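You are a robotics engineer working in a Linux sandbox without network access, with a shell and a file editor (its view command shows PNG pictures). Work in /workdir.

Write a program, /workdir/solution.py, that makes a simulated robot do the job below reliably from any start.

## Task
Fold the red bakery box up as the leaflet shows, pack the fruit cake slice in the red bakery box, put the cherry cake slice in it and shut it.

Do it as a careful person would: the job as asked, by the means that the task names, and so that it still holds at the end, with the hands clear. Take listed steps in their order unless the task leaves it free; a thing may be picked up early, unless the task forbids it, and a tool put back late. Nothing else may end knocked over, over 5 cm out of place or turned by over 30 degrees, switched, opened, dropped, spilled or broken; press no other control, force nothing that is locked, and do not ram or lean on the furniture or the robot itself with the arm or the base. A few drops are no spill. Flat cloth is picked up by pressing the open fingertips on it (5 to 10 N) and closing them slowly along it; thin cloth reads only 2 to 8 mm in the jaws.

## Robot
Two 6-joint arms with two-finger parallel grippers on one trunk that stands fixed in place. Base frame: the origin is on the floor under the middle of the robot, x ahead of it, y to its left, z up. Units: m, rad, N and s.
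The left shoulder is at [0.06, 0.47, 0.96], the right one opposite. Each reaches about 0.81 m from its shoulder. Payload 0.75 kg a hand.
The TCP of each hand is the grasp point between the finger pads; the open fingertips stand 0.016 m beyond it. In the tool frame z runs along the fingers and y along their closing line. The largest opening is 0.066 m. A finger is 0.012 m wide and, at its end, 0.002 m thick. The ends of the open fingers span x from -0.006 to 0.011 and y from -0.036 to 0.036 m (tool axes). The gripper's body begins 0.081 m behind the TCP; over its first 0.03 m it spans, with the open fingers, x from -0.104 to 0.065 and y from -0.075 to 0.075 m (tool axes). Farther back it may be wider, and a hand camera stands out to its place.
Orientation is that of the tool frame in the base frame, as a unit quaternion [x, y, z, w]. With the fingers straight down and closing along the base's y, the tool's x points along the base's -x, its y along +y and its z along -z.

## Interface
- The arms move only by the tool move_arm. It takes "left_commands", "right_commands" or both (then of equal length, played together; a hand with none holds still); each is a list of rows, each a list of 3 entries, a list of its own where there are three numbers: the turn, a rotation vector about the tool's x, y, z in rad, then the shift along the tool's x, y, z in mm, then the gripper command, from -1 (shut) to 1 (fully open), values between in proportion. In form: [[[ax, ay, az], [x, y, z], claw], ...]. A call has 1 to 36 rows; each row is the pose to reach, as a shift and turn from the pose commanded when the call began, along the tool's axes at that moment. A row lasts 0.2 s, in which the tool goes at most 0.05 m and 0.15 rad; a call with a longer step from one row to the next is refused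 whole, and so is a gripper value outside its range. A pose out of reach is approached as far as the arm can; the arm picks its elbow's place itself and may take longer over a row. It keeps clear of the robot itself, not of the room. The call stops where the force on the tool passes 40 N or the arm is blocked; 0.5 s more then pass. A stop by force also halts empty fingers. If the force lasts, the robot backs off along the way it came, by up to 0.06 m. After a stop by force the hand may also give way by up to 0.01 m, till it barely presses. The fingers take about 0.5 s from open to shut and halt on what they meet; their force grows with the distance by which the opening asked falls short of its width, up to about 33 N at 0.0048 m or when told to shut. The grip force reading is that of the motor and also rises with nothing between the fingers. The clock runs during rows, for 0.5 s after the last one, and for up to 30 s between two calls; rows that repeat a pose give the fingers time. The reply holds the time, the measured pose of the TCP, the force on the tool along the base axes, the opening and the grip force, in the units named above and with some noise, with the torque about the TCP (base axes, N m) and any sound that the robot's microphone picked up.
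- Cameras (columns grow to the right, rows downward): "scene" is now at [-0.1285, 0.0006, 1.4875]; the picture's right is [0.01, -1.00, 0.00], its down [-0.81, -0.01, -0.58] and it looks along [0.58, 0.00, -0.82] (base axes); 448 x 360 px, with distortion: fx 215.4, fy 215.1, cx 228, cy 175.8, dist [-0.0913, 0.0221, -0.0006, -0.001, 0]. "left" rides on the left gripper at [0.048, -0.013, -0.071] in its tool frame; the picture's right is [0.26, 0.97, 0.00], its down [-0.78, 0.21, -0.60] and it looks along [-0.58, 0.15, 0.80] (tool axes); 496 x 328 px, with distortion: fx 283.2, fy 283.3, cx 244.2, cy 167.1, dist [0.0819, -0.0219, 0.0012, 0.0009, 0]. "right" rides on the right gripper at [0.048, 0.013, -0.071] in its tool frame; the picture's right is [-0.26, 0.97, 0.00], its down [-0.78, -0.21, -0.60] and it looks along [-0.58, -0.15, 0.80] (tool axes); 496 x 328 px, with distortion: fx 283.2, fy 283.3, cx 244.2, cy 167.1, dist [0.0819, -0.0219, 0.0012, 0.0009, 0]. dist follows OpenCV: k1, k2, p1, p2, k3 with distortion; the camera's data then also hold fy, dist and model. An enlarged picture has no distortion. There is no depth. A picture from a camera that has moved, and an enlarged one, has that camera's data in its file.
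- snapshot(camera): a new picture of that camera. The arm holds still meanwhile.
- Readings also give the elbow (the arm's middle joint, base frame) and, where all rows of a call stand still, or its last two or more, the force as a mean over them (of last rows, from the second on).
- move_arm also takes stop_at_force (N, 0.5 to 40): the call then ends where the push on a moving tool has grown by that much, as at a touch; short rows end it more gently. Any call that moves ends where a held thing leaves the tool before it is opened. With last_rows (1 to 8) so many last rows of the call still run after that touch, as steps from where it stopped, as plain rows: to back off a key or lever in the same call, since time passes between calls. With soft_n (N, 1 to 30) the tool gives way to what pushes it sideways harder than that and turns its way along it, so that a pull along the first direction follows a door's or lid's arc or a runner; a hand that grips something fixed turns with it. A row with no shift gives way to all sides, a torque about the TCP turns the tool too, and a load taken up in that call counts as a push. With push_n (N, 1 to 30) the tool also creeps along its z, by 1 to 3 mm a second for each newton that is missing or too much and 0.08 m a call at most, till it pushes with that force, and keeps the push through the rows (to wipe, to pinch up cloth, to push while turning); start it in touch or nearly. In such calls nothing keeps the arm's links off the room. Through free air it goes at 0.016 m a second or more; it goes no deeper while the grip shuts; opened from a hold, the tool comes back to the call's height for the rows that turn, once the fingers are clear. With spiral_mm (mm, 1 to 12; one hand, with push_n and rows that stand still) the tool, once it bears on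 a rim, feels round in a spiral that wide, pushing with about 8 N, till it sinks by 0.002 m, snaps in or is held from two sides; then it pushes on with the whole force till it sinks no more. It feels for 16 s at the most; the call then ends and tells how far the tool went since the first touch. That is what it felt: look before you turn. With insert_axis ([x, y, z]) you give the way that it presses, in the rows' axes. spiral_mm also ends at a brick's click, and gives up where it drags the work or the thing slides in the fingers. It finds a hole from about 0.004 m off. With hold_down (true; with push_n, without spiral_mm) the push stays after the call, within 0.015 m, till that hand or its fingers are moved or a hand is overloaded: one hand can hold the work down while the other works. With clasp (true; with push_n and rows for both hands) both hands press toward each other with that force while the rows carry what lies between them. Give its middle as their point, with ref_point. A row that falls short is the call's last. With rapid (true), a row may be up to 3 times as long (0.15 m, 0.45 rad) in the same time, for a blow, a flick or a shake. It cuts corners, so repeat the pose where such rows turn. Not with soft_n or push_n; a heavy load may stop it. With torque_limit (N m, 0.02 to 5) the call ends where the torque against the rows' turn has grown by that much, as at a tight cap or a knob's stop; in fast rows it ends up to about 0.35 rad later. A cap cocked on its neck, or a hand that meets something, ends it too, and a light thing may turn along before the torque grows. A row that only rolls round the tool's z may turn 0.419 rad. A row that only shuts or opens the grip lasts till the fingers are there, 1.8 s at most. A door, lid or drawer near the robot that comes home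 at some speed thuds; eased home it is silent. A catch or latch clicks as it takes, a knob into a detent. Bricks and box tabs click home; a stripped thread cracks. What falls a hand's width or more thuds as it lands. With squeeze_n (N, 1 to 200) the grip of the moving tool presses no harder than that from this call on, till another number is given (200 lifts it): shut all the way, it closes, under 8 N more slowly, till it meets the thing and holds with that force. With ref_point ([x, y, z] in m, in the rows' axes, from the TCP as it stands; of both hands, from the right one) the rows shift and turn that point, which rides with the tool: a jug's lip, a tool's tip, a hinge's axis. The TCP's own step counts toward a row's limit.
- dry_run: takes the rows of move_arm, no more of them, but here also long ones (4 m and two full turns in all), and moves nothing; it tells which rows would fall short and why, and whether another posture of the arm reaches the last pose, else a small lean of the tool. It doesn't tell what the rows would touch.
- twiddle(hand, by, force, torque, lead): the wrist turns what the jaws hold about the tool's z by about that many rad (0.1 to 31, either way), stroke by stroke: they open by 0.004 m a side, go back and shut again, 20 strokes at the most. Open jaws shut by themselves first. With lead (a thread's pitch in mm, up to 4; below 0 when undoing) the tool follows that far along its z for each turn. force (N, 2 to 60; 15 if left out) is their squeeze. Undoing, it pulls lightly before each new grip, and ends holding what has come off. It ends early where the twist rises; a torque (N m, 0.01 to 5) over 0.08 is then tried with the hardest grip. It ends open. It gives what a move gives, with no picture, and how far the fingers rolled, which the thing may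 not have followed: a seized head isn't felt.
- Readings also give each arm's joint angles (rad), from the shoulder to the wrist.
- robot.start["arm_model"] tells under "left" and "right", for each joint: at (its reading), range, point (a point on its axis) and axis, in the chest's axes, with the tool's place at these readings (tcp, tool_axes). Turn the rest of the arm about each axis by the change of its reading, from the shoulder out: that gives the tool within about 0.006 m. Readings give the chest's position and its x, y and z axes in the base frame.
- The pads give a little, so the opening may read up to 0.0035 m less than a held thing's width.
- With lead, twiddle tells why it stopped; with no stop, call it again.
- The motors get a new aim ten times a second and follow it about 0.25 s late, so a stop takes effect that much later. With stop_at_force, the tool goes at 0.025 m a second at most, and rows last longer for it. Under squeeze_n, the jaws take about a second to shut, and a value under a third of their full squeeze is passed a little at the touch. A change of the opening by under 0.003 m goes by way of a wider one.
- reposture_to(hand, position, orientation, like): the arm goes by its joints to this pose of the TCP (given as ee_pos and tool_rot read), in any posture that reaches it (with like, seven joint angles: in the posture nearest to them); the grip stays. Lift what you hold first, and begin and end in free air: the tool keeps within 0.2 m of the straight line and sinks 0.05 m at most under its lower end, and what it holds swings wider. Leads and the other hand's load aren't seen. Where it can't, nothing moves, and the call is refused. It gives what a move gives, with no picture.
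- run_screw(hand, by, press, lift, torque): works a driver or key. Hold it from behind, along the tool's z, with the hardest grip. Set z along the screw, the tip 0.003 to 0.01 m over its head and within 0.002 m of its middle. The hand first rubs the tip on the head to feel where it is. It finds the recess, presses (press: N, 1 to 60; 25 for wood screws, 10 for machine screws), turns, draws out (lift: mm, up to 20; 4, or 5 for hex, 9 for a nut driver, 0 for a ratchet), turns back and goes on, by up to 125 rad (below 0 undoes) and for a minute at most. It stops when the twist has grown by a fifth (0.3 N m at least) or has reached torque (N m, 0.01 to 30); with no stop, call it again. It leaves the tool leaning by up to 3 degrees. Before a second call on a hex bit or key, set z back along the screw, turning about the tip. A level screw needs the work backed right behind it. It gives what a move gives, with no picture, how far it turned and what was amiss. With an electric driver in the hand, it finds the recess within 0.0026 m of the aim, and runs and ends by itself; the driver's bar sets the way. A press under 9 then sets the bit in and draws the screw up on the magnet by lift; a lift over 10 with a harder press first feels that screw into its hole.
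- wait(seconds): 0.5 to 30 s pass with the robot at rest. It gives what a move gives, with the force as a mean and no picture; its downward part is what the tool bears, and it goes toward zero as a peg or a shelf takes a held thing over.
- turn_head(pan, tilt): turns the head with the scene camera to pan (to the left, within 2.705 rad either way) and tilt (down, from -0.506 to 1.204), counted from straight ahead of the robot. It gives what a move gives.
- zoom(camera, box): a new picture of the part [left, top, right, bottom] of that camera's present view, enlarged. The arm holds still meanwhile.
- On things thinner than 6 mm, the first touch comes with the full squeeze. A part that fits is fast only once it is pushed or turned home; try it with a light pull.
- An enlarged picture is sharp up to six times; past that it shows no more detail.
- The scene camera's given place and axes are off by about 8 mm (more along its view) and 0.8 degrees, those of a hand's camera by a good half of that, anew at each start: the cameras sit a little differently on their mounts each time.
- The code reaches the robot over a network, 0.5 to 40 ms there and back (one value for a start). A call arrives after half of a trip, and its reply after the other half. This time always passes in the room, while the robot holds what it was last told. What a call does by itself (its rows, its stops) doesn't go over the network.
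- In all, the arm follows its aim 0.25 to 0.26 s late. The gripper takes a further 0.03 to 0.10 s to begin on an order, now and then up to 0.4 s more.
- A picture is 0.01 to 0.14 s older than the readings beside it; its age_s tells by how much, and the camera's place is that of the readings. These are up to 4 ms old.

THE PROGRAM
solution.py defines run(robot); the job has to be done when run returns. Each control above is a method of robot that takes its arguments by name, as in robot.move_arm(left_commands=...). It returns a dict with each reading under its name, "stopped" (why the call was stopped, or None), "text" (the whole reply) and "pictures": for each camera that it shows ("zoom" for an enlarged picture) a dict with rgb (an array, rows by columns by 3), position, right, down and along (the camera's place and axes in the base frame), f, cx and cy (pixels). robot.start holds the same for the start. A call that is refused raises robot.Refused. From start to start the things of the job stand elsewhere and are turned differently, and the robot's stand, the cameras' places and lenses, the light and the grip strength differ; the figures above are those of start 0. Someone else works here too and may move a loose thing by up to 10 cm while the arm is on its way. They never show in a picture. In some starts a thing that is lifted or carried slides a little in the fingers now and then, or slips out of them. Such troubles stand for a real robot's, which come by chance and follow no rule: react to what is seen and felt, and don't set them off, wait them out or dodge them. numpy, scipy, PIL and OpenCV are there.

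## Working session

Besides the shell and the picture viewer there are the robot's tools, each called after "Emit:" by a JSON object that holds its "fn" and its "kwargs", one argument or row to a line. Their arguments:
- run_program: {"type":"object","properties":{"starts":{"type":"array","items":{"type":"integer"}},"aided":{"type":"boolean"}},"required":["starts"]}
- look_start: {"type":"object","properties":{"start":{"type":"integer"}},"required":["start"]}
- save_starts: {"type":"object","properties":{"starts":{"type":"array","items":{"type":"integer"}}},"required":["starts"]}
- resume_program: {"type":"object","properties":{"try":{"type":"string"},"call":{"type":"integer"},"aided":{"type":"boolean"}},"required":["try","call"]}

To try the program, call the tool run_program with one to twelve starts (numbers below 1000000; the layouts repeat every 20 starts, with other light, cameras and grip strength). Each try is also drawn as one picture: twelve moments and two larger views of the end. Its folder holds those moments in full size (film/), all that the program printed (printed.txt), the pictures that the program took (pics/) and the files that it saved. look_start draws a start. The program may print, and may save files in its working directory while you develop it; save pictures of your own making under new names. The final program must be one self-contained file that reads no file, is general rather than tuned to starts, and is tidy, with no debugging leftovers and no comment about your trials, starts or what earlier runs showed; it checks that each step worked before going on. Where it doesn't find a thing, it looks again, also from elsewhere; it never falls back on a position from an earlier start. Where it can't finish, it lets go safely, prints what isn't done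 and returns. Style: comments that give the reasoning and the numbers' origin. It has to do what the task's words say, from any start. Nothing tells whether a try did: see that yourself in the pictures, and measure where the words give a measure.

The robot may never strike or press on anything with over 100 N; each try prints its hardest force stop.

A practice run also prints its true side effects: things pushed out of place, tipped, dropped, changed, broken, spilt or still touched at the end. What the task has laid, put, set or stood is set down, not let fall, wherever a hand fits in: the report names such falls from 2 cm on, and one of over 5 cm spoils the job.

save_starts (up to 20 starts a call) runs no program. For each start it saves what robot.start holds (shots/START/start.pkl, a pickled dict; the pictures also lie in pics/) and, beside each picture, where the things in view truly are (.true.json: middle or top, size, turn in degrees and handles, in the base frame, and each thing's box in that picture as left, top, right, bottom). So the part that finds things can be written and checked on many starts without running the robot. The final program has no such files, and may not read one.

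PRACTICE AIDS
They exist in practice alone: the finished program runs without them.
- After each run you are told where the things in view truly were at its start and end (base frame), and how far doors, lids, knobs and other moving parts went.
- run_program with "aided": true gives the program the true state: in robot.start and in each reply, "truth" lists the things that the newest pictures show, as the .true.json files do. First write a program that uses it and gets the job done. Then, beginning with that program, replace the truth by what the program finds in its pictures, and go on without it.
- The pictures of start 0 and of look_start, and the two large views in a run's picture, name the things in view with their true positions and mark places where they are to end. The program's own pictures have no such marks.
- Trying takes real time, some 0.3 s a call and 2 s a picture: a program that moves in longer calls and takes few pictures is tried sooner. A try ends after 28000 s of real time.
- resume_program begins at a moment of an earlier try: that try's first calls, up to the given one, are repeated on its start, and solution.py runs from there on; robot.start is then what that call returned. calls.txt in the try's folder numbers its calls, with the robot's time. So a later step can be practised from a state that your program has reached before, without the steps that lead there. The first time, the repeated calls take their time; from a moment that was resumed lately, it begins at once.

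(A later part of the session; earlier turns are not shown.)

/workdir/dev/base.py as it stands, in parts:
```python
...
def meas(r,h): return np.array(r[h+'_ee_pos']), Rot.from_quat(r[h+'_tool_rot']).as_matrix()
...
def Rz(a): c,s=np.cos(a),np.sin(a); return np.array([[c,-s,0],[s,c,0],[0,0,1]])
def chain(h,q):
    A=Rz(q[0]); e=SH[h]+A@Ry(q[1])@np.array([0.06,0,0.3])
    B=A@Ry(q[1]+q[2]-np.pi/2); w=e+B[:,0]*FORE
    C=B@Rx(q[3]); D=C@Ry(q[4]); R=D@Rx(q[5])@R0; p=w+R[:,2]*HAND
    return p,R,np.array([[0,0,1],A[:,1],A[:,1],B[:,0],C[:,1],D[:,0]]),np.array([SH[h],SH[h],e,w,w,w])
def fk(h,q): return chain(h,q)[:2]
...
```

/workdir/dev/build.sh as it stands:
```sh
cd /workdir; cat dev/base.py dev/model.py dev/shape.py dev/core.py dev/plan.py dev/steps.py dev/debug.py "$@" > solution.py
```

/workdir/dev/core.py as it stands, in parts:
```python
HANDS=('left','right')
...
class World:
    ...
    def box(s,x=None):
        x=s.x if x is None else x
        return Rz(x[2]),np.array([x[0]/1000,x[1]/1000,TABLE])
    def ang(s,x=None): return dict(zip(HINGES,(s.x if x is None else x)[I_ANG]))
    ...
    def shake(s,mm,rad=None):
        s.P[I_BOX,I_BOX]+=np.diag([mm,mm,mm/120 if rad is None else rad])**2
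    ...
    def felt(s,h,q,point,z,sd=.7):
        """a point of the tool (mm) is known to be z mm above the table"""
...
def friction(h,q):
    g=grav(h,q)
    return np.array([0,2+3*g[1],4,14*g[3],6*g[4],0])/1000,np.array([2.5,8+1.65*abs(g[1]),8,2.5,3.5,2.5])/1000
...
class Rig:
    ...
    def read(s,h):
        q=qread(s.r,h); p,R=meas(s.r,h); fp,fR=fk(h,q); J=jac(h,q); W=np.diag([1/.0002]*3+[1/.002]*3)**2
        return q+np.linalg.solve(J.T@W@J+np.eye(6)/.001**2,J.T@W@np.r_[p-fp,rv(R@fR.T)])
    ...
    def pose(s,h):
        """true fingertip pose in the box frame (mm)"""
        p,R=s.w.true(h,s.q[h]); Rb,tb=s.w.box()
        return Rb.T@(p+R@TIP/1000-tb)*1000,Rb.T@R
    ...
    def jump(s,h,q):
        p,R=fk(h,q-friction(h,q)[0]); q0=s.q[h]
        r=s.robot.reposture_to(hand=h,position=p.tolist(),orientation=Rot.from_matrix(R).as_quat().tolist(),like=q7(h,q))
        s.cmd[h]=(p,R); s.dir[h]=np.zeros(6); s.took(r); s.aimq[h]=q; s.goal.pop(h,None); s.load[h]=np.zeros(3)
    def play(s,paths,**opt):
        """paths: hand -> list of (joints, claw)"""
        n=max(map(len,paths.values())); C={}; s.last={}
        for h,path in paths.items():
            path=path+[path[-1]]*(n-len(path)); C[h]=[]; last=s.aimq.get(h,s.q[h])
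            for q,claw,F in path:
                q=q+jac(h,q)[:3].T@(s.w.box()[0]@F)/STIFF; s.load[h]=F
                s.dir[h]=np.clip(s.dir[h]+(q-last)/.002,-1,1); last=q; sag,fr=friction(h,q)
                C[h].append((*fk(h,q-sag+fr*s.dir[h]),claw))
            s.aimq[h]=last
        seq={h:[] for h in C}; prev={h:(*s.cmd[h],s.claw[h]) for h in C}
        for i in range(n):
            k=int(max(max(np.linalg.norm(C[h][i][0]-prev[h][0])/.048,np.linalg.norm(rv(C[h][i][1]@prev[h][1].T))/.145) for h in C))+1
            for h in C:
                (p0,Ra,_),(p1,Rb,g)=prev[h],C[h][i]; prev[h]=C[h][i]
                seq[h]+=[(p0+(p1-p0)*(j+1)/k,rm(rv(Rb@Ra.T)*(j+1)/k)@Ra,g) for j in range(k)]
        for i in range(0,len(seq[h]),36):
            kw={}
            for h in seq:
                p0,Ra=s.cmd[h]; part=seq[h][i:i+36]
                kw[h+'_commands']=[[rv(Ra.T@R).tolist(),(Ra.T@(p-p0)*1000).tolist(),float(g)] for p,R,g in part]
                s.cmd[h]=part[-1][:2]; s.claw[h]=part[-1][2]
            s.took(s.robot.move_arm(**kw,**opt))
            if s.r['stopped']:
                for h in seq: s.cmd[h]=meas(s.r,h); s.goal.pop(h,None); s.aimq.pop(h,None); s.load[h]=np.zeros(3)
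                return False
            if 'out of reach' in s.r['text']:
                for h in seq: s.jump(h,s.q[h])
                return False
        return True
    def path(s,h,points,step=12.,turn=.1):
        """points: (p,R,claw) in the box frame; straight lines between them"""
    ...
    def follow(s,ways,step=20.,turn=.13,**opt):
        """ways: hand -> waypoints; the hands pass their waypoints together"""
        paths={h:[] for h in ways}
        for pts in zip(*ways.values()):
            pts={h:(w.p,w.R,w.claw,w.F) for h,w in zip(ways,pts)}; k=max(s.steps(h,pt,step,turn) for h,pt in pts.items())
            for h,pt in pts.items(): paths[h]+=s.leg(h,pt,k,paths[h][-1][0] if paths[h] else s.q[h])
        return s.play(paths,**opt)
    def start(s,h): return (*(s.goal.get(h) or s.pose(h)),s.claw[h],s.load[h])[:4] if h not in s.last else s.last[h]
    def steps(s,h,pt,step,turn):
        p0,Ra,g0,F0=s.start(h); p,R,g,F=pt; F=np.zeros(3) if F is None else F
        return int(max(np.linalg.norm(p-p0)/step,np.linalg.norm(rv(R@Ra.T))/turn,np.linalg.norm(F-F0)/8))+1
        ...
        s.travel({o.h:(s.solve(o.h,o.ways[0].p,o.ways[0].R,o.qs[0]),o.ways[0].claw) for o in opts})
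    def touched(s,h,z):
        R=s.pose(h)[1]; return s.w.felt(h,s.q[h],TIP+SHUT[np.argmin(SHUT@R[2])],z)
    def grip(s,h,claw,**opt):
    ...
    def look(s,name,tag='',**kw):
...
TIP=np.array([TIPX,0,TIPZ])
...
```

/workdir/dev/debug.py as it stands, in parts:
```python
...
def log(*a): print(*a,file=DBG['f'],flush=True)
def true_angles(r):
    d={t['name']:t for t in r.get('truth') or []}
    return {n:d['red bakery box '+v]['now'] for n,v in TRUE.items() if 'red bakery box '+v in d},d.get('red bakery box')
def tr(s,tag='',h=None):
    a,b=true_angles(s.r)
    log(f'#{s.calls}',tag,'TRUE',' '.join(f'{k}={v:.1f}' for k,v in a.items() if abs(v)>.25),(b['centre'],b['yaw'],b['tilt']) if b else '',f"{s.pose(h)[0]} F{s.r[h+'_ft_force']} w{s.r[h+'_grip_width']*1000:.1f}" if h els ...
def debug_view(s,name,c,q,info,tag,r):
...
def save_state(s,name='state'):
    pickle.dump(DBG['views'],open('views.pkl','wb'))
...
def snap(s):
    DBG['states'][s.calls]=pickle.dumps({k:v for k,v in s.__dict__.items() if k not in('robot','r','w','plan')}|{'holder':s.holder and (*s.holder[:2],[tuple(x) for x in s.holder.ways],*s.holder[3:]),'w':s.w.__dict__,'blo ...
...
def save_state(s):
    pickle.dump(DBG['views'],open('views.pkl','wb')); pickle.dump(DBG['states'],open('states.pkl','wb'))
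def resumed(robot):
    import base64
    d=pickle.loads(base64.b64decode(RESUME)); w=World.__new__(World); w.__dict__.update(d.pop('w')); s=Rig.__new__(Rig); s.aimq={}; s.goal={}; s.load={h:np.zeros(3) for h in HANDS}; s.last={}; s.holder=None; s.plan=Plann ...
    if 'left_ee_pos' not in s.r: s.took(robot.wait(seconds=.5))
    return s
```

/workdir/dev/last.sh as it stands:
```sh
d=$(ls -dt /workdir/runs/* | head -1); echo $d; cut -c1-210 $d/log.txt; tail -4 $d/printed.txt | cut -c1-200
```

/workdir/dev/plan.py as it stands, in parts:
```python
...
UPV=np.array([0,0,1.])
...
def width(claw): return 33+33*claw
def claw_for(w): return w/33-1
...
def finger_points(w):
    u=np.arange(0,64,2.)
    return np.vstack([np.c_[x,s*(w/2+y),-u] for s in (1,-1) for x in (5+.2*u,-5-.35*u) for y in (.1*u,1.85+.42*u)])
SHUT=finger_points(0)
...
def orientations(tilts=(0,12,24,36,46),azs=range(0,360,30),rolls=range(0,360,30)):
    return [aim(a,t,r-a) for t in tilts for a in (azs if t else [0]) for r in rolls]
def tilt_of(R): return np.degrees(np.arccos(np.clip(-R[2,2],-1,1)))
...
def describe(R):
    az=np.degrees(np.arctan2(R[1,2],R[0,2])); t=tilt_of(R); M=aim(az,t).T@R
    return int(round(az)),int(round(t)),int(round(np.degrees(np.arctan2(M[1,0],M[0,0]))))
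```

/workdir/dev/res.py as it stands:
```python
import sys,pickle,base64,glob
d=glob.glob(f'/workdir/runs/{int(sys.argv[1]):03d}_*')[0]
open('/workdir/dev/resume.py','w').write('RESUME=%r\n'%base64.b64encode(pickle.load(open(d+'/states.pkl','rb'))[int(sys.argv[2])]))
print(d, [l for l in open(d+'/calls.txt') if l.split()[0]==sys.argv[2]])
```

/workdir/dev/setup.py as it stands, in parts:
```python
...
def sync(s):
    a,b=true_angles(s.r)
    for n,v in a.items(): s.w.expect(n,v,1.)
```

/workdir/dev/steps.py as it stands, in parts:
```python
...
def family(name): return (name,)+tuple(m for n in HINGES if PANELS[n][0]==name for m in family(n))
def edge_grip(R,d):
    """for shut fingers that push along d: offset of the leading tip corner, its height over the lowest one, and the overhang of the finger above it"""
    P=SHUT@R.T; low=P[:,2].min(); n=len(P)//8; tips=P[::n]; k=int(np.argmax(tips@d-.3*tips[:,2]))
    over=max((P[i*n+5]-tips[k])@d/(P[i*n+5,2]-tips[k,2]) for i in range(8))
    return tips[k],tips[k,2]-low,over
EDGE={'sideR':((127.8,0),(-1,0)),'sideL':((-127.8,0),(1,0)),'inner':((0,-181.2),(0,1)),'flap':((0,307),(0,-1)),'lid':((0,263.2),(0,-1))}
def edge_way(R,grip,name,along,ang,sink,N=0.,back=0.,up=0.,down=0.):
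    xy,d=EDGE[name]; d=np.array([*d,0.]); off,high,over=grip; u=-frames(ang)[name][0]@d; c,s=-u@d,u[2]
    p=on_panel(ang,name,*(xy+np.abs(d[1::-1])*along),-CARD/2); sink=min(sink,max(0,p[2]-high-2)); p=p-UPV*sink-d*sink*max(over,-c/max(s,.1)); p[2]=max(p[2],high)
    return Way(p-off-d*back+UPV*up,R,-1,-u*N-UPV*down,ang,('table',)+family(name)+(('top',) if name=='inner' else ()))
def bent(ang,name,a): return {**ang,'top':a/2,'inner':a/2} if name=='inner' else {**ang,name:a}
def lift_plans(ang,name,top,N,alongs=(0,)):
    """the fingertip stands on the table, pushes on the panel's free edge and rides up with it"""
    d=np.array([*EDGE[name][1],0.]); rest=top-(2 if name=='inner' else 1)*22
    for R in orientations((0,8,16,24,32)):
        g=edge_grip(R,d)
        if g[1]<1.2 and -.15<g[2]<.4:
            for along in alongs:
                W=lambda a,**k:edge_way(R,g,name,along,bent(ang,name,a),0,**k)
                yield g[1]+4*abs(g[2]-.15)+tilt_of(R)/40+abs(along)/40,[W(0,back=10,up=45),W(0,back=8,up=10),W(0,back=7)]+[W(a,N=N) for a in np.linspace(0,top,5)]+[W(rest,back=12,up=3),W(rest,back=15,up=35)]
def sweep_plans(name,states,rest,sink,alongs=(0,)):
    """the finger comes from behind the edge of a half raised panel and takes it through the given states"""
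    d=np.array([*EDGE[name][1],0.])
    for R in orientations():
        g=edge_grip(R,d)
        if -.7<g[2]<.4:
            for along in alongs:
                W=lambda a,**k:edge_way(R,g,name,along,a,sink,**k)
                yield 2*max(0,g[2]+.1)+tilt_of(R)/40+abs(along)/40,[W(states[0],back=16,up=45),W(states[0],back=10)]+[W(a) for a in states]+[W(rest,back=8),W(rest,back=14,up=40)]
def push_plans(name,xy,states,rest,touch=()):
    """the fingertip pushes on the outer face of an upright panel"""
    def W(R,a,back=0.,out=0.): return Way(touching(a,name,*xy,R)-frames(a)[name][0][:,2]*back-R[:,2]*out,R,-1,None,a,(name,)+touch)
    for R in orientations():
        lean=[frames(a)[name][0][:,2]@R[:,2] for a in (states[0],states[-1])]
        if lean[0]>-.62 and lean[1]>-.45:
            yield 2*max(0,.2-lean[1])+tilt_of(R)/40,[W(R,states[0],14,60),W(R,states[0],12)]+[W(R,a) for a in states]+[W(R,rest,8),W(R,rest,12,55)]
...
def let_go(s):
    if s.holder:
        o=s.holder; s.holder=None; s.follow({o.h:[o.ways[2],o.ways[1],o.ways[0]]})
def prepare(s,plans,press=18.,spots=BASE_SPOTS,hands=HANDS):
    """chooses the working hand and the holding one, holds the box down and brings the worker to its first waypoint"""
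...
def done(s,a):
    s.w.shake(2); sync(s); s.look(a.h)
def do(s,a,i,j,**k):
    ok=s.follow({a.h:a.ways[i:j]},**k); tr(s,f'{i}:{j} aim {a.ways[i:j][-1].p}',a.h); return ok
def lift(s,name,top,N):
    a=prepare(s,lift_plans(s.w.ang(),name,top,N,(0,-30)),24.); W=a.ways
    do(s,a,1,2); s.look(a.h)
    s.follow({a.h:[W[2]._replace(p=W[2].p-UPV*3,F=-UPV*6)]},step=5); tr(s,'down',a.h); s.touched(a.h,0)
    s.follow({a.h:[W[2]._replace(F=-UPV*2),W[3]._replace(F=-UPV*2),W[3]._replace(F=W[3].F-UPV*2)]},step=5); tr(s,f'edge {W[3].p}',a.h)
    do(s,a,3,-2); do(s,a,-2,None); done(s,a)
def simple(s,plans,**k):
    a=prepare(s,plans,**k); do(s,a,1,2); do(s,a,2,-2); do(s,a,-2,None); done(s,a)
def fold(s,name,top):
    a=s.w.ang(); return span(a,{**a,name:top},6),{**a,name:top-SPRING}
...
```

```bash
cd /workdir; cat > dev/e1.py <<'E'
def attempt(s,a,name,D,N,adv,top=17):
    R=a.ways[1].R; d=np.array([*EDGE[name][1],0.]); g=edge_grip(R,d); ang=s.w.ang()
    along=(a.ways[3].p+g[0]-np.r_[EDGE[name][0],0])[:2]@np.abs(d[1::-1])
    W=lambda t,**k:edge_way(R,g,name,along,bent(ang,name,t),0,**k)
    s.follow({a.h:[W(0,back=6,up=10)]}); s.look(a.h)
    s.follow({a.h:[W(0,back=5,up=-2,down=6)]},step=5); p=s.pose(a.h)[0]; s.touched(a.h,0)
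    ways=[W(0,back=5,down=D),W(0,back=-adv*.5,down=D,N=N)]+[W(0,back=-adv*.5,down=D*t,N=N) for t in (.75,.5,.25,0)]+[W(top*t,back=-adv*(.5+.5*t),N=N) for t in (.25,.5,.75,1)]
    x0=s.w.x[:3].copy(); s.follow({a.h:ways},step=8); A,b=true_angles(s.r)
    log(f'#{s.calls}',name,a.h,describe(R),'D',D,'N',N,'adv',adv,'->',{k:round(v) for k,v in A.items() if abs(v)>2},'land',p-W(0).p,'end',s.pose(a.h)[0]-W(top).p,'box',(Rz(-x0[2])@np.r_[np.array(b['centre'][:2])*1000-x0[:2],0])[:2],round(b['yaw']-np.degrees(x0[2])))
    s.follow({a.h:[W(top*.6),W(0,back=14,up=10)]}); s.w.shake(6,.04); sync(s); s.look(a.h,reaches=(25,15,8,5,3,3))
def debug_view(s,*a): s.calls+=1; snap(s)
def run(robot):
    s=resumed(robot); t0=time.time()
    try:
        for name,h in (('sideL','right'),('sideR','left'),('sideL','left'),('sideR','right')):
            try: a=prepare(s,lift_plans(s.w.ang(),name,30,10,(0,-30)),24.,hands=[h])
            except Stuck as e: log(name,h,e); continue
            for D,N,adv in ((12,8,0),(16,11,0),(12,8,6),(8,5,6)): attempt(s,a,name,D,N,adv)
            s.follow({a.h:[a.ways[0]]}); let_go(s)
    except Exception: import traceback; log(traceback.format_exc()[-900:])
    finally: save_state(s); log(time.time()-t0,s.r['time_s'])
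E
python3 dev/res.py 30 16 | cut -c1-200; sh dev/build.sh dev/setup.py dev/resume.py dev/e1.py
```

```text
/workdir/runs/030_start0 ['16 22.7 s snapshot\n']
```

Emit:
{"fn": "resume_program", "kwargs": {
  "try": "030_start0",
  "call": 16,
  "aided": true
}}

```text
start 0: the program ran to its end; ended at 97 s after 62 calls; force stops 1, the hardest at 40 N; side effects: none; picture: runs/031_start0/film.png
truly, at the start (base frame, m): red bakery box middle [0.351, 0.151, 0.741], turned 32.0 degrees; fruit cake slice middle [0.536, -0.107, 0.76], turned -56.0 degrees; red bakery box inside top [0.35, 0.153, 0.743], turned 32.0 degrees; cherry cake slice middle [0.613, -0.061, 0.76], turned -63.0 degrees; red bakery box back wall middle [0.298, 0.236, 0.741], turned to -0.0 degrees (shut 90.0, open 0.0); red bakery box left side middle [0.264, 0.097, 0.741], turned to -0.0 degrees (shut 90.0, open 0.0); red bakery box left back ear middle [0.212, 0.182, 0.741], turned to 0.0 degrees (shut 90.0, open 0.0); red bakery box front wall middle [0.404, 0.067, 0.741], turned to -0.0 degrees (shut 90.0, open 0.0); red bakery box right side middle [0.438, 0.205, 0.741], turned to -0.0 degrees (shut 90.0, open 0.0); red bakery box right back ear middle [0.385, 0.29, 0.741], turned to 0.0 degrees (shut 90.0, open 0.0); red bakery box left front ear middle [0.317, 0.013, 0.741], turned to -0.0 degrees (shut 90.0, open 0.0); red bakery box wall top middle [0.419, 0.042, 0.741], turned to -0.0 degrees (shut 90.0, open 0.0); red bakery box lid middle [0.248, 0.316, 0.741], turned to 0.0 degrees (shut 90.0, open 0.0); red bakery box right front ear middle [0.49, 0.12, 0.741], turned to -0.0 degrees (shut 90.0, open 0.0); red bakery box inner wall middle [0.434, 0.018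, 0.741], turned to 0.0 degrees (shut 90.0, open 0.0); red bakery box right lid wing middle [0.324, 0.367, 0.741], turned to 0.0 degrees (shut 90.0, open 0.0)
truly, at the end (base frame, m): red bakery box middle [0.383, 0.14, 0.741], turned 36.0 degrees; red bakery box inside top [0.382, 0.142, 0.743], turned 36.0 degrees; cherry cake slice middle [0.613, -0.061, 0.76], turned -63.0 degrees; red bakery box right side middle [0.465, 0.201, 0.742], turned to 0.1 degrees (shut 90.0, open 0.0); red bakery box left side middle [0.3, 0.08, 0.742], turned to 0.5 degrees (shut 90.0, open 0.0); red bakery box left front ear middle [0.36, -0.001, 0.742], turned to 0.0 degrees (shut 90.0, open 0.0); red bakery box right back ear middle [0.406, 0.281, 0.742], turned to 0.1 degrees (shut 90.0, open 0.0); red bakery box left back ear middle [0.242, 0.16, 0.742], turned to 0.1 degrees (shut 90.0, open 0.0); red bakery box front wall middle [0.442, 0.06, 0.742], turned to 0.1 degrees (shut 90.0, open 0.0); red bakery box back wall middle [0.324, 0.221, 0.742], turned to 0.0 degrees (shut 90.0, open 0.0); red bakery box inner wall middle [0.476, 0.014, 0.742], turned to -0.0 degrees (shut 90.0, open 0.0); red bakery box right lid wing middle [0.34, 0.353, 0.742], turned to 0.3 degrees (shut 90.0, open 0.0); red bakery box left lid wing middle [0.192, 0.245, 0.742], turned to 0.3 degrees (shut 90.0, open 0.0); red bakery box lid middle [0.268, 0.297, 0.742], turned to -0.0 degrees (shut 90.0, open 0.0); red bakery box leaflet middle [0.633, 0.433, 0.873], turned -33.0 degrees; red bakery box lid flap middle [0.215, 0.369, 0.742], turned to 0.0 degrees (shut 90.0, open 0.0)
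truly, parts that move: red bakery box back wall turns from 90 (shut) to 0 (open) degrees: -0 at the start, -0.1 to 0.1 on the way, 0 at the end; red bakery box left side turns from 90 (shut) to 0 (open) degrees: -0 at the start, -0 to 0.6 on the way, 0.5 at the end; red bakery box left back ear turns from 90 (shut) to 0 (open) degrees: 0 at the start, 0 to 0.1 on the way, 0.1 at the end; red bakery box front wall turns from 90 (shut) to 0 (open) degrees: -0 at the start, -0 to 0.1 on the way, 0.1 at the end; red bakery box right side turns from 90 (shut) to 0 (open) degrees: -0 at the start, -0 to 0.1 on the way, 0.1 at the end; red bakery box right back ear turns from 90 (shut) to 0 (open) degrees: 0 at the start, 0 to 0.1 on the way, 0.1 at the end; red bakery box left front ear turns from 90 (shut) to 0 (open) degrees: -0 at the start, -0 to -0 on the way, 0 at the end; red bakery box wall top turns from 90 (shut) to 0 (open) degrees: -0 at the start, -0 to -0 on the way, -0 at the end
```

```bash
cd /workdir; sh dev/last.sh
```

```text
/workdir/runs/031_start0
pair cost 3.1 gap 26 [('right', 2.7, 14, (-60, 8, 30)), ('left', 0.4, 78, (0, 0, 90))] 25 60
#20 held 24 TRUE wingR=0.3 ([0.38, 0.14, 0.741], 36.0, 0) [34.6  5.4  4.3] F[-6.5, 6.9, 27.9] w0.0
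felt left 1.2 sd 2.0
felt right -0.2 sd 1.2
#24 sideL right (-60, 8, 30) D 12 N 8 adv 0 -> {} land [-6.8 -0.6 -0.2] end [10.2 -9.8  2.3] box [ 1.8 -2.9] 0
felt right -0.3 sd 1.1
!! stopped in row 5 (right hand): the force on the tool passed its limit at 40 N (the readings are from after the stop); the commanded pose is now the measured one
#30 sideL right (-60, 8, 30) D 16 N 11 adv 0 -> {} land [-9.4 -1.6 -0.3] end [ -2.4  -5.2 -14.9] box [-0.2 -2.3] -1
felt right 7.7 sd 1.1
#36 sideL right (-60, 8, 30) D 12 N 8 adv 6 -> {} land [-7.7  7.9  7.6] end [14.5 -3.5 15.3] box [-0.2 -2.3] -1
felt right 6.3 sd 1.2
#42 sideL right (-60, 8, 30) D 8 N 5 adv 6 -> {} land [-8.2  6.9  6.3] end [11.2 -0.2 15.7] box [-0.1 -2.4] -1
pair cost 2.3 gap 58 [('left', 1.1, 75, (0, 0, 0)), ('right', 1.2, 50, (30, 24, -60))] 25 60
#50 held 24 TRUE sideL=0.5 wingR=0.3 ([0.382, 0.14, 0.741], 36.0, 0) [-48.2   2.3   4.3] F[-5.2, -10.9, 12.7] w0.1
#51 held 34 TRUE sideL=0.5 wingR=0.3 ([0.383, 0.14, 0.741], 36.0, 0) [-47.9   2.4   4.3] F[4.9, 10.5, 17.0] w0.1
#52 held 42 TRUE sideL=0.5 wingR=0.3 ([0.383, 0.14, 0.741], 36.0, 0) [-48.1   2.4   4.3] F[0.3, -3.4, 21.1] w0.1
felt right -0.3 sd 2.1
felt left 16.9 sd 2.0
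#56 sideR left (0, 0, 0) D 12 N 8 adv 0 -> {} land [ 7.3 -5.  17. ] end [-15.9 -14.7  23.5] box [ 0.6 -1.4] -1
felt left 18.2 sd 1.9
#62 sideR left (0, 0, 0) D 16 N 11 adv 0 -> {} land [ 8.1 -8.1 18.3] end [-22.7 -16.1  22.3] box [ 0.7 -1.5] -1
felt left 18.6 sd 1.9
#68 sideR left (0, 0, 0) D 12 N 8 adv 6 -> {} land [ 7.1 -7.3 18.7] end [-22.4 -14.4  23.3] box [ 0.9 -1.5] -1
felt left 19.0 sd 1.9
#74 sideR left (0, 0, 0) D 8 N 5 adv 6 -> {} land [ 8.3 -7.2 19.1] end [-14.1 -13.   23.9] box [ 0.5 -2.3] -1
sideL left no room for both hands (25, 60 options)
sideR right out of reach
103.55511260032654 97.2
```

```bash
cd /workdir; python3 - <<'E'
import re
s=open('dev/core.py').read()
s=s.replace('''    def play(s,paths,**opt):''','''    def play(s,paths,still=None,**opt):''')
s=s.replace('''            for q,claw,F in path:
''','''            for i,(q,claw,F) in enumerate(path):
''')
s=s.replace('''last=q; sag,fr=friction(h,q)
''','''last=q; sag,fr=friction(h,q)
                if still: s.dir[h][list(still[i])]=0
''')
s=s.replace('''            if s.r['stopped']:
                for h in seq: s.cmd[h]=meas(s.r,h); s.goal.pop(h,None); s.aimq.pop(h,None); s.load[h]=np.zeros(3)
                return False
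            if 'out of reach' in s.r['text']:
                for h in seq: s.jump(h,s.q[h])
                return False
''','''            if s.r['stopped'] or 'out of reach' in s.r['text']:
                for h in HANDS: s.jump(h,s.q[h])
                s.press=0
                return False
''')
s=s.replace('''    def start(s,h): return''','''    def creep(s,h,steps,q=None):
        """steps: (shift of the tip from where it is, force, claw); the elbow stays still, and the shoulder while the shift is level"""
        q=s.q[h].copy() if q is None else q.copy(); Rb=s.w.box()[0]; path=[]; still=[]; s.aimq[h]=q
        def tip(q): p,R=fk(h,q); return p+R@TIP/1000
        p0=tip(q)
        for d,F,claw in steps:
            use,rows=([0,1,3,4],[0,1,2]) if d[2] else ([0,3,4],[0,1]); w=np.array([1,1,0,.5,1,0])[use]
            for k in range(3):
                _,_,ax,pt=chain(h,q); J=np.cross(ax,tip(q)-pt).T[np.ix_(rows,use)]; q=q.copy()
                q[use]+=w*(np.linalg.pinv(J*w)@(p0+Rb@d/1000-tip(q))[rows])
            path.append((q,claw,np.array(F,float))); still.append([2] if d[2] else [1,2])
        s.goal.pop(h,None)
        return s.play({h:path},still)
    def start(s,h): return''')
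open('dev/core.py','w').write(s)
s=open('dev/steps.py').read()
s=s.replace('''def edge_grip(R,d):''','''def edge_grip(R,d,w=0):''').replace('''    P=SHUT@R.T; low=P[:,2].min(); n=len(P)//8; tips=P[::n]; k=int(np.argmax(tips@d-.3*tips[:,2]))
    over=max((P[i*n+5]-tips[k])@d/(P[i*n+5,2]-tips[k,2]) for i in range(8))
    return tips[k],tips[k,2]-low,over''','''    P=(finger_points(w)@R.T).reshape(8,-1,3)
    if w:
        P,Q=(P[:4],P[4:]) if R[:,1]@d<0 else (P[4:],P[:4])
        if Q[:,0,2].min()<P[:,0,2].min()+8 or abs(R[:,1]@d)<.8: return P[0,0],9,9,w
    tips=P[:,0]; k=int(np.argmax(tips@d-.3*tips[:,2])); v=P[:,5]-tips[k]
    return tips[k],tips[k,2]-tips[:,2].min(),(v@d/v[:,2]).max(),w''').replace('off,high,over=grip','off,high,over,w=grip').replace('d*back+UPV*up,R,-1,','d*back+UPV*up,R,claw_for(w),')
s=s.replace('def lift_plans(ang,name,top,N,alongs=(0,)):','def lift_plans(ang,name,top,N,alongs=(0,),w=0):').replace('''        g=edge_grip(R,d)
        if g[1]<1.2 and -.15<g[2]<.4:''','''        g=edge_grip(R,d,w)
        if g[1]<1.2 and -.5<g[2]<.4:''').replace('4*abs(g[2]-.15)','4*max(0,g[2])')
s=s.replace("    s.w.shake(2); sync","    s.w.shake(2); sync")
open('dev/steps.py','w').write(s)
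E
cat > dev/e1.py <<'E'
def attempt(s,a,name,N,top=17,split=False):
    R=a.ways[1].R; d=np.array([*EDGE[name][1],0.]); g=edge_grip(R,d,round(width(a.ways[1].claw))); ang=s.w.ang(); h=a.h; cl=a.ways[1].claw
    along=(a.ways[3].p+g[0]-np.r_[EDGE[name][0],0])[:2]@np.abs(d[1::-1])
    W=lambda t,**k:edge_way(R,g,name,along,bent(ang,name,t),0,**k)
    s.follow({h:[W(0,back=6,up=10)]}); s.look(h)
    s.follow({h:[W(0,back=5,up=-2,down=4)]},step=5); s.touched(h,0,cl); p=s.pose(h)[0]
    gap=(W(0).p-p)@d; x0=s.w.x[:3].copy()
    slide=[(d*gap*t,d*N*t,cl) for t in (0,.33,.67,1,1)]; rise=[(d*gap+W(top*t).p-W(0).p,W(top*t,N=N).F,cl) for t in (.15,.3,.5,.75,1)]; mid=''
    if split:
        q=s.q[h]; s.creep(h,slide); mid=f'mid {s.pose(h)[0]-W(0).p}'; s.creep(h,slide[-1:]+rise,q)
    else: s.creep(h,slide+rise)
    A,b=true_angles(s.r)
    log(f'#{s.calls}',name,h,describe(R),'N',N,'->',{k:round(v) for k,v in A.items() if abs(v)>2},'land',p-W(0).p,mid,'end',s.pose(h)[0]-W(top).p,'box',(Rz(-x0[2])@np.r_[np.array(b['centre'][:2])*1000-x0[:2],0])[:2],round(b['yaw']-np.degrees(x0[2])))
    s.follow({h:[W(top*.6),W(0,back=14,up=10)]}); s.w.shake(6,.04); sync(s); s.look(h,reaches=(25,15,8,5,3,3))
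def debug_view(s,*a): s.calls+=1; snap(s)
def run(robot):
    s=resumed(robot); t0=time.time()
    try:
        for w in (0,60):
          for name,h in (('sideL','right'),('sideR','left')):
            try: a=prepare(s,lift_plans(s.w.ang(),name,30,10,(0,-30),w),20.,hands=[h])
            except Stuck as e: log(name,h,e); continue
            for N,split in ((8,True),(12,False),(6,False)): attempt(s,a,name,N,split=split)
            s.follow({a.h:[a.ways[0]]}); let_go(s)
    except Exception: import traceback; log(traceback.format_exc()[-900:])
    finally: save_state(s); log(time.time()-t0,s.r['time_s'])
E
python3 - <<'E'
s=open('/workdir/dev/core.py').read()
s=s.replace('''    def touched(s,h,z):
        R=s.pose(h)[1]; return s.w.felt(h,s.q[h],TIP+SHUT[np.argmin(SHUT@R[2])],z)''','''    def touched(s,h,z,claw=-1):
        R=s.pose(h)[1]; P=finger_points(width(claw)); return s.w.felt(h,s.q[h],TIP+P[np.argmin(P@R[2])],z)''')
open('/workdir/dev/core.py','w').write(s)
E
sh dev/build.sh dev/setup.py dev/resume.py dev/e1.py
```

```text
(no output)
```

Emit:
{"fn": "resume_program", "kwargs": {
  "try": "030_start0",
  "call": 16,
  "aided": true
}}

```text
start 0: the program ran to its end; ended at 137 s after 100 calls; force stops 0; side effects: none; picture: runs/032_start0/film.png
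truly, at the start (base frame, m): red bakery box middle [0.351, 0.151, 0.741], turned 32.0 degrees; fruit cake slice middle [0.536, -0.107, 0.76], turned -56.0 degrees; red bakery box inside top [0.35, 0.153, 0.743], turned 32.0 degrees; cherry cake slice middle [0.613, -0.061, 0.76], turned -63.0 degrees; red bakery box back wall middle [0.298, 0.236, 0.741], turned to -0.0 degrees (shut 90.0, open 0.0); red bakery box left side middle [0.264, 0.097, 0.741], turned to -0.0 degrees (shut 90.0, open 0.0); red bakery box left back ear middle [0.212, 0.182, 0.741], turned to 0.0 degrees (shut 90.0, open 0.0); red bakery box front wall middle [0.404, 0.067, 0.741], turned to -0.0 degrees (shut 90.0, open 0.0); red bakery box right side middle [0.438, 0.205, 0.741], turned to -0.0 degrees (shut 90.0, open 0.0); red bakery box right back ear middle [0.385, 0.29, 0.741], turned to 0.0 degrees (shut 90.0, open 0.0); red bakery box left front ear middle [0.317, 0.013, 0.741], turned to -0.0 degrees (shut 90.0, open 0.0); red bakery box wall top middle [0.419, 0.042, 0.741], turned to -0.0 degrees (shut 90.0, open 0.0); red bakery box lid middle [0.248, 0.316, 0.741], turned to 0.0 degrees (shut 90.0, open 0.0); red bakery box right front ear middle [0.49, 0.12, 0.741], turned to -0.0 degrees (shut 90.0, open 0.0); red bakery box inner wall middle [0.434, 0.018, 0.741], turned to 0.0 degrees (shut 90.0, open 0.0); red bakery box right lid wing middle [0.324, 0.367, 0.741], turned to 0.0 degrees (shut 90.0, open 0.0)
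truly, at the end (base frame, m): red bakery box middle [0.4, 0.158, 0.741], turned 37.0 degrees; fruit cake slice middle [0.536, -0.107, 0.76], turned -56.0 degrees; red bakery box inside top [0.399, 0.159, 0.743], turned 37.0 degrees; cherry cake slice middle [0.613, -0.061, 0.76], turned -63.0 degrees; red bakery box right side middle [0.481, 0.22, 0.743], turned to 3.9 degrees (shut 90.0, open 0.0); red bakery box left side middle [0.319, 0.096, 0.742], turned to 1.1 degrees (shut 90.0, open 0.0); red bakery box right front ear middle [0.542, 0.14, 0.743], turned to 0.1 degrees (shut 90.0, open 0.0); red bakery box left back ear middle [0.259, 0.175, 0.742], turned to 0.1 degrees (shut 90.0, open 0.0); red bakery box right back ear middle [0.421, 0.299, 0.743], turned to 0.2 degrees (shut 90.0, open 0.0); red bakery box front wall middle [0.46, 0.078, 0.742], turned to 0.1 degrees (shut 90.0, open 0.0); red bakery box back wall middle [0.34, 0.237, 0.741], turned to 0.0 degrees (shut 90.0, open 0.0); red bakery box wall top middle [0.478, 0.055, 0.742], turned to -0.0 degrees (shut 90.0, open 0.0); red bakery box inner wall middle [0.495, 0.033, 0.742], turned to -0.0 degrees (shut 90.0, open 0.0); red bakery box left lid wing middle [0.208, 0.26, 0.742], turned to 0.3 degrees (shut 90.0, open 0.0); red bakery box lid middle [0.283, 0.313, 0.741], turned to -0.0 degrees (shut 90.0, open 0.0); red bakery box right lid wing middle [0.354, 0.37, 0.742], turned to 0.3 degrees (shut 90.0, open 0.0)
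truly, parts that move: red bakery box back wall turns from 90 (shut) to 0 (open) degrees: -0 at the start, -0 to 0.1 on the way, 0 at the end; red bakery box left side turns from 90 (shut) to 0 (open) degrees: -0 at the start, -0 to 10 on the way, 1.1 at the end; red bakery box left back ear turns from 90 (shut) to 0 (open) degrees: 0 at the start, 0 to 0.1 on the way, 0.1 at the end; red bakery box front wall turns from 90 (shut) to 0 (open) degrees: -0 at the start, -0 to 0.4 on the way, 0.1 at the end; red bakery box right side turns from 90 (shut) to 0 (open) degrees: -0 at the start, -0.1 to 17.9 on the way, 3.9 at the end; red bakery box right back ear turns from 90 (shut) to 0 (open) degrees: 0 at the start, 0 to 0.3 on the way, 0.2 at the end; red bakery box left front ear turns from 90 (shut) to 0 (open) degrees: -0 at the start, -0 to -0 on the way, 0 at the end; red bakery box wall top turns from 90 (shut) to 0 (open) degrees: -0 at the start, -0 to -0 on the way, -0 at the end
```

```bash
cd /workdir; sh dev/last.sh
```

```text
/workdir/runs/032_start0
pair cost 3.7 gap 26 [('right', 3.3, 14, (-60, 8, 30)), ('left', 0.4, 78, (0, 0, 90))] 25 60
#20 held 20 TRUE wingR=0.3 wingL=0.3 ([0.38, 0.14, 0.741], 36.0, 0) [34.9  5.1  4. ] F[1.3, -1.2, 28.3] w0.0
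felt left 0.9 sd 2.0
felt right -0.4 sd 1.2
#25 sideL right (-60, 8, 30) N 8 -> {} land [-5.4 -0.3 -0.1] mid [ 2.5 -6.2  0.7] end [  8.7 -11.5   0.9] box [ 1.8 -2.9] 0
felt right -0.2 sd 1.1
#31 sideL right (-60, 8, 30) N 12 -> {'sideL': 10} land [-7.2 -0.3 -0.1]  end [ 4.4 -8.6 -6.5] box [ 4.2 -2.9] 1
felt right 0.0 sd 1.1
#37 sideL right (-60, 8, 30) N 6 -> {} land [-4.6  1.  -0. ]  end [ 7.2 -7.3  1.5] box [ 0.5 -1.9] -1
pair cost 3.1 gap 78 [('left', 1.7, 75, (0, 0, 0)), ('right', 1.4, 27, (0, 36, -30))] 25 60
#45 held 20 TRUE sideL=0.3 front=0.3 wingR=0.3 wingL=0.3 ([0.389, 0.146, 0.741], 37.0, 0) [-38.5   2.1   6.6] F[-8.5, -20.6, 21.3] w0.0
felt right 0.6 sd 2.1
felt left 2.9 sd 2.0
#50 sideR left (0, 0, 0) N 8 -> {} land [5.  2.6 0.4] mid [-20.5  -3.6   1. ] end [-21.9  -2.5  -3.6] box [6.2 0.4] -1
felt left -2.5 sd 1.2
#56 sideR left (0, 0, 0) N 12 -> {} land [ 3.5  2.3 -0.8]  end [-31.   -5.7  -4.6] box [0.7 0.9] 0
felt left -1.0 sd 1.2
#62 sideR left (0, 0, 0) N 6 -> {} land [ 4.3  1.9 -0.4]  end [-14.2  -3.5  -1.6] box [0.2 0.9] 0
pair cost 1.8 gap 25 [('right', 1.4, 23, (30, 16, -60)), ('left', 0.4, 35, (0, 0, 30))] 25 60
#70 held 20 TRUE sideR=0.8 sideL=0.3 bearR=0.3 wingR=0.3 wingL=0.3 ([0.391, 0.15, 0.741], 37.0, 0) [33.1  3.6  3.2] F[3.4, -3.0, 25.6] w0.0
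felt left 0.2 sd 1.5
felt right 0.6 sd 1.2
#75 sideL right (30, 16, -60) N 8 -> {} land [-4.8  1.1  0.1] mid [ 1.7 -3.1  1.5] end [  9.1 -11.1   2.5] box [ 3.1 -1. ] 0
felt right 0.6 sd 1.0
#81 sideL right (30, 16, -60) N 12 -> {'sideL': 8} land [-6.   0.7  0.1]  end [ 2.4 -6.  -7.5] box [ 5.3 -2.3] 1
felt right 0.7 sd 1.0
#87 sideL right (30, 16, -60) N 6 -> {} land [-6.6  1.   0.2]  end [ 6.  -7.7  0.5] box [ 2.4 -1.8] 0
pair cost 2.1 gap 72 [('left', 0.7, 75, (-150, 8, -90)), ('right', 1.4, 25, (0, 36, -30))] 25 37
#95 held 20 TRUE sideR=0.8 sideL=1.2 bearR=0.3 wingR=0.3 wingL=0.3 ([0.396, 0.154, 0.741], 38.0, 0) [-41.1   1.3   5.5] F[-9.1, -21.0, 19.8] w0.0
felt right -0.5 sd 1.9
felt left 0.3 sd 1.3
#100 sideR left (-150, 8, -90) N 8 -> {'sideR': 16} land [4.4 1.6 0.1] mid [2.3 1.6 0.5] end [ 2.3  2.3 -0.9] box [4.4 0.2] 0
felt left -0.2 sd 1.1
#106 sideR left (-150, 8, -90) N 12 -> {'sideR': 18} land [ 4.2  2.5 -0.1]  end [-1.9  1.8 -0.9] box [ 0.7 -0.7] 0
felt left 0.1 sd 1.0
#112 sideR left (-150, 8, -90) N 6 -> {'sideR': 16} land [ 4.5  2.5 -0. ]  end [-1.1  2.  -2.6] box [ 0.8 -0.4] 0
148.70019841194153 136.7
```

```bash
cd /workdir; python3 - <<'E'
s=open('dev/steps.py').read()
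i=s.index('def lift_plans'); j=s.index('def sweep_plans')
s=s[:i]+'''def lift_plans(ang,name,later,rest,alongs=(0,)):
    """the pad of an open finger stands on the table, pushes on the panel's free edge and rides up with it; later: (state, sink) further on"""
    d=np.array([*EDGE[name][1],0.])
    for R in orientations((9,16,23),rolls=range(0,360,15)):
        g=edge_grip(R,d,50)
        if g[1]<1.2:
            for along in alongs:
                W=lambda a,sink=0,w=50,**k:edge_way(R,edge_grip(R,d,w),name,along,a,sink,**k)
                yield g[1]+6*(1-abs(R[:,1]@d))+tilt_of(R)/40+abs(along)/40,([W(ang,back=8,up=45),W(ang,back=6,up=10),W(ang,back=5)]+[W(bent(ang,name,a),N=12) for a in (0,4,8,13,19,26)]
                    +[W(a,sink,w,N=N) for a,sink,w,N in later]+[W(rest,*later[-1][1:3],back=8),W(rest,*later[-1][1:3],back=12,up=40)])
'''+s[j:]
s=s.replace("if Q[:,0,2].min()<P[:,0,2].min()+8 or abs(R[:,1]@d)<.8:","if Q[:,0,2].min()<P[:,0,2].min()+.13*w or abs(R[:,1]@d)<.92:")
i=s.index('def lift(s'); j=s.index('def simple')
s=s[:i]+'''def lift(s,name,later,rest):
    a=prepare(s,lift_plans(s.w.ang(),name,later,rest,(0,-30,30)),22.); W=a.ways; h=a.h; d=np.array([*EDGE[name][1],0.]); claw=W[2].claw
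    do(s,a,1,2); s.look(h)
    s.follow({h:[W[2]._replace(p=W[2].p-UPV*2,F=-UPV*4)]},step=5); s.touched(h,0,claw)
    slide=d*((W[3].p-s.pose(h)[0])@d+2); tr(s,f'down {W[3].p}',h)
    s.creep(h,[(slide*t,W[3].F*t,claw) for t in (0,.33,.67,1,1)]+[(slide+d*(i+1)*.6+w.p-W[3].p,w.F,claw) for i,w in enumerate(W[4:9])]); tr(s,f'crept {W[8].p}',h)
    s.goal[h]=(W[8].p+d*5,s.pose(h)[1]); s.last={}
    do(s,a,9,-2); do(s,a,-2,None); done(s,a)
'''+s[j:]
open('dev/steps.py','w').write(s)
E
cat > dev/e1.py <<'E'
def side(s,n,top):
    a=s.w.ang(); st=lambda v:{**a,n:v}
    lift(s,n,[(st(38),0,50,9),(st(52),0,48,5),(st(70),9,42,2),(st(90),14,36,0),(st(top),12,30,0)],st(top-28))
def run(robot):
    s=resumed(robot); t0=time.time()
    try:
        for n in ('sideL','sideR'):
            side(s,n,116)
        if min(s.w.ang()['sideL'],s.w.ang()['sideR'])<75: return
        for n,x in (('fearL',-108),('fearR',108)): simple(s,push_plans(n,(x,-112),*fold(s,n,112)))
    except Exception: import traceback; log(traceback.format_exc()[-900:])
    finally: save_state(s); log(time.time()-t0,s.r['time_s'])
E
sh dev/build.sh dev/setup.py dev/resume.py dev/e1.py
```

```text
(no output)
```

Emit:
{"fn": "resume_program", "kwargs": {
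  "try": "030_start0",
  "call": 16,
  "aided": true
}}

```text
start 0: the program ran to its end; ended at 57 s after 23 calls; force stops 0; side effects: sb box is still touched; picture: runs/033_start0/film.png
truly, at the start (base frame, m): red bakery box middle [0.351, 0.151, 0.741], turned 32.0 degrees; fruit cake slice middle [0.536, -0.107, 0.76], turned -56.0 degrees; red bakery box inside top [0.35, 0.153, 0.743], turned 32.0 degrees; cherry cake slice middle [0.613, -0.061, 0.76], turned -63.0 degrees; red bakery box back wall middle [0.298, 0.236, 0.741], turned to -0.0 degrees (shut 90.0, open 0.0); red bakery box left side middle [0.264, 0.097, 0.741], turned to -0.0 degrees (shut 90.0, open 0.0); red bakery box left back ear middle [0.212, 0.182, 0.741], turned to 0.0 degrees (shut 90.0, open 0.0); red bakery box front wall middle [0.404, 0.067, 0.741], turned to -0.0 degrees (shut 90.0, open 0.0); red bakery box right side middle [0.438, 0.205, 0.741], turned to -0.0 degrees (shut 90.0, open 0.0); red bakery box right back ear middle [0.385, 0.29, 0.741], turned to 0.0 degrees (shut 90.0, open 0.0); red bakery box left front ear middle [0.317, 0.013, 0.741], turned to -0.0 degrees (shut 90.0, open 0.0); red bakery box wall top middle [0.419, 0.042, 0.741], turned to -0.0 degrees (shut 90.0, open 0.0); red bakery box lid middle [0.248, 0.316, 0.741], turned to 0.0 degrees (shut 90.0, open 0.0); red bakery box right front ear middle [0.49, 0.12, 0.741], turned to -0.0 degrees (shut 90.0, open 0.0); red bakery box inner wall middle [0.434, 0.018, 0.741], turned to 0.0 degrees (shut 90.0, open 0.0); red bakery box right lid wing middle [0.324, 0.367, 0.741], turned to 0.0 degrees (shut 90.0, open 0.0)
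truly, at the end (base frame, m): red bakery box middle [0.387, 0.145, 0.741], turned 37.0 degrees; fruit cake slice middle [0.536, -0.107, 0.76], turned -56.0 degrees; cherry cake slice middle [0.613, -0.061, 0.76], turned -63.0 degrees; red bakery box left side middle [0.305, 0.084, 0.742], turned to 0.3 degrees (shut 90.0, open 0.0); red bakery box right side middle [0.469, 0.206, 0.744], turned to 5.5 degrees (shut 90.0, open 0.0); red bakery box back wall middle [0.327, 0.225, 0.741], turned to 0.1 degrees (shut 90.0, open 0.0); red bakery box front wall middle [0.446, 0.065, 0.742], turned to 0.1 degrees (shut 90.0, open 0.0); red bakery box left back ear middle [0.246, 0.164, 0.742], turned to 0.1 degrees (shut 90.0, open 0.0); red bakery box left front ear middle [0.365, 0.004, 0.742], turned to 0.0 degrees (shut 90.0, open 0.0); red bakery box right front ear middle [0.528, 0.126, 0.744], turned to 0.0 degrees (shut 90.0, open 0.0); red bakery box wall top middle [0.464, 0.042, 0.742], turned to -0.0 degrees (shut 90.0, open 0.0); red bakery box right back ear middle [0.409, 0.286, 0.744], turned to 0.1 degrees (shut 90.0, open 0.0); red bakery box inner wall middle [0.481, 0.019, 0.742], turned to -0.0 degrees (shut 90.0, open 0.0); red bakery box lid middle [0.271, 0.301, 0.742], turned to -0.1 degrees (shut 90.0, open 0.0); red bakery box left lid wing middle [0.196, 0.249, 0.742], turned to 0.3 degrees (shut 90.0, open 0.0); red bakery box right lid wing middle [0.342, 0.358, 0.742], turned to 0.3 degrees (shut 90.0, open 0.0)
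truly, parts that move: red bakery box back wall turns from 90 (shut) to 0 (open) degrees: -0 at the start, -0 to 0.1 on the way, 0.1 at the end; red bakery box left side turns from 90 (shut) to 0 (open) degrees: -0 at the start, -0 to 0.3 on the way, 0.3 at the end; red bakery box left back ear turns from 90 (shut) to 0 (open) degrees: 0 at the start, 0 to 0.1 on the way, 0.1 at the end; red bakery box front wall turns from 90 (shut) to 0 (open) degrees: -0 at the start, -0 to 0.2 on the way, 0.1 at the end; red bakery box right side turns from 90 (shut) to 0 (open) degrees: -0 at the start, -0 to 5.5 on the way, 5.5 at the end; red bakery box right back ear turns from 90 (shut) to 0 (open) degrees: 0 at the start, 0 to 0.1 on the way, 0.1 at the end; red bakery box left front ear turns from 90 (shut) to 0 (open) degrees: -0 at the start, -0 to -0 on the way, 0 at the end; red bakery box wall top turns from 90 (shut) to 0 (open) degrees: -0 at the start, -0 to -0 on the way, -0 at the end
```

```bash
cd /workdir; sh dev/last.sh
```

```text
/workdir/runs/033_start0
pair cost 4.8 gap 12 [('right', 2.7, 48, (60, 23, 150)), ('left', 0.5, 42, (0, 0, 0))] 44 60
#18 v1 right  (87, 87, 1.3) box [378.9 141.3] 36.1  ([0.38, 0.14, 0.742], 36.0, 0)
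#20 held 22 TRUE wingR=0.3 wingL=0.3 ([0.38, 0.14, 0.741], 36.0, 0) [34.4  5.1  3.8] F[-0.3, 0.4, 30.2] w0.0
felt left 0.8 sd 2.3
#21 1:2 aim [-109.5  -26.2   16.9] TRUE wingR=0.3 wingL=0.3 ([0.38, 0.14, 0.741], 36.0, 0) [-111.   -26.9   17.4] F[-6.9, -12.1, 3.9] w50.1
#22 v2 right  (63, 70, 0.8) box [378.9 141.3] 36.1  ([0.38, 0.14, 0.741], 36.0, 0)
felt right 1.1 sd 1.1
#23 down [-103.5  -26.2    6.9] TRUE wingR=0.3 wingL=0.3 ([0.38, 0.14, 0.741], 36.0, 0) [-109.8  -27.1    7.5] F[-12.8, -23.0, 15.6] w51.1
#24 crept [-98.9 -26.2  29.2] TRUE sideL=0.3 wingR=0.3 wingL=0.3 ([0.385, 0.141, 0.741], 37.0, 0) [-85.8 -42.3  28. ] F[2.2, 3.9, -6.3] w50.2
#25 9:-2 aim [-46.7 -25.8  40.9] TRUE sideL=0.3 wingR=0.3 wingL=0.3 ([0.385, 0.141, 0.741], 37.0, 0) [-47.4 -25.9  41.2] F[-12.5, -20.3, 2.7] w29.5
#26 -2:None aim [-76.8 -25.8  85.3] TRUE sideL=0.3 wingR=0.3 wingL=0.3 ([0.385, 0.141, 0.741], 37.0, 0) [-79.4 -26.3  84.3] F[2.1, 3.6, -7.1] w29.5
#27 v3 right  (99, 99, 2.4) box [381.9 142.1] 37.3  ([0.385, 0.141, 0.741], 37.0, 0)
pair cost 2.5 gap 26 [('left', 1.2, 61, (-150, 9, -75)), ('right', 1.4, 25, (0, 36, -30))] 25 60
#30 v4 left  (57, 60, 0.8) box [382.4 141.9] 37.1  ([0.385, 0.141, 0.741], 37.0, 0)
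#32 held 22 TRUE sideL=0.3 wingR=0.3 wingL=0.3 ([0.387, 0.145, 0.741], 37.0, 0) [-39.2   0.8   6.3] F[-8.2, -21.7, 22.0] w0.0
felt right 0.3 sd 2.2
#33 1:2 aim [111.2 -11.1  14.3] TRUE sideL=0.3 wingR=0.3 wingL=0.3 ([0.387, 0.145, 0.741], 37.0, 0) [110.1  -9.   10.4] F[1.5, -0.8, 3.5] w50.3
#34 v5 left  (7, 13, 0.8) box [382.4 141.9] 37.1  ([0.387, 0.145, 0.741], 37.0, 0)
felt left 0.3 sd 1.6
#35 down [105.2 -11.1   4.3] TRUE sideL=0.3 wingR=0.3 wingL=0.3 ([0.387, 0.145, 0.741], 37.0, 0) [109.3  -9.3   4.3] F[-4.1, 5.2, 16.6] w50.2
#36 crept [100.7 -11.1  26.6] TRUE sideR=5.5 sideL=0.3 wingR=0.3 wingL=0.3 ([0.387, 0.145, 0.741], 37.0, 0) [ 76.7 -15.2  29.2] F[9.8, -7.3, -4.5] w50.3
#37 9:-2 aim [48.2 -8.6 38.7] TRUE sideR=5.5 sideL=0.3 wingR=0.3 wingL=0.3 ([0.387, 0.145, 0.741], 37.0, 0) [48.2 -7.2 37.3] F[13.9, -10.2, -5.5] w30.2
#38 -2:None aim [78.3 -8.6 83.2] TRUE sideR=5.5 sideL=0.3 wingR=0.3 wingL=0.3 ([0.387, 0.145, 0.741], 37.0, 0) [77.1 -7.9 81.3] F[-2.1, 0.5, -7.4] w30.2
#39 v6 left  (112, 112, 2.0) box [384.6 144.3] 37.0 sideR=5/6 ([0.387, 0.145, 0.741], 37.0, 0)
59.69051122665405 57.4
```

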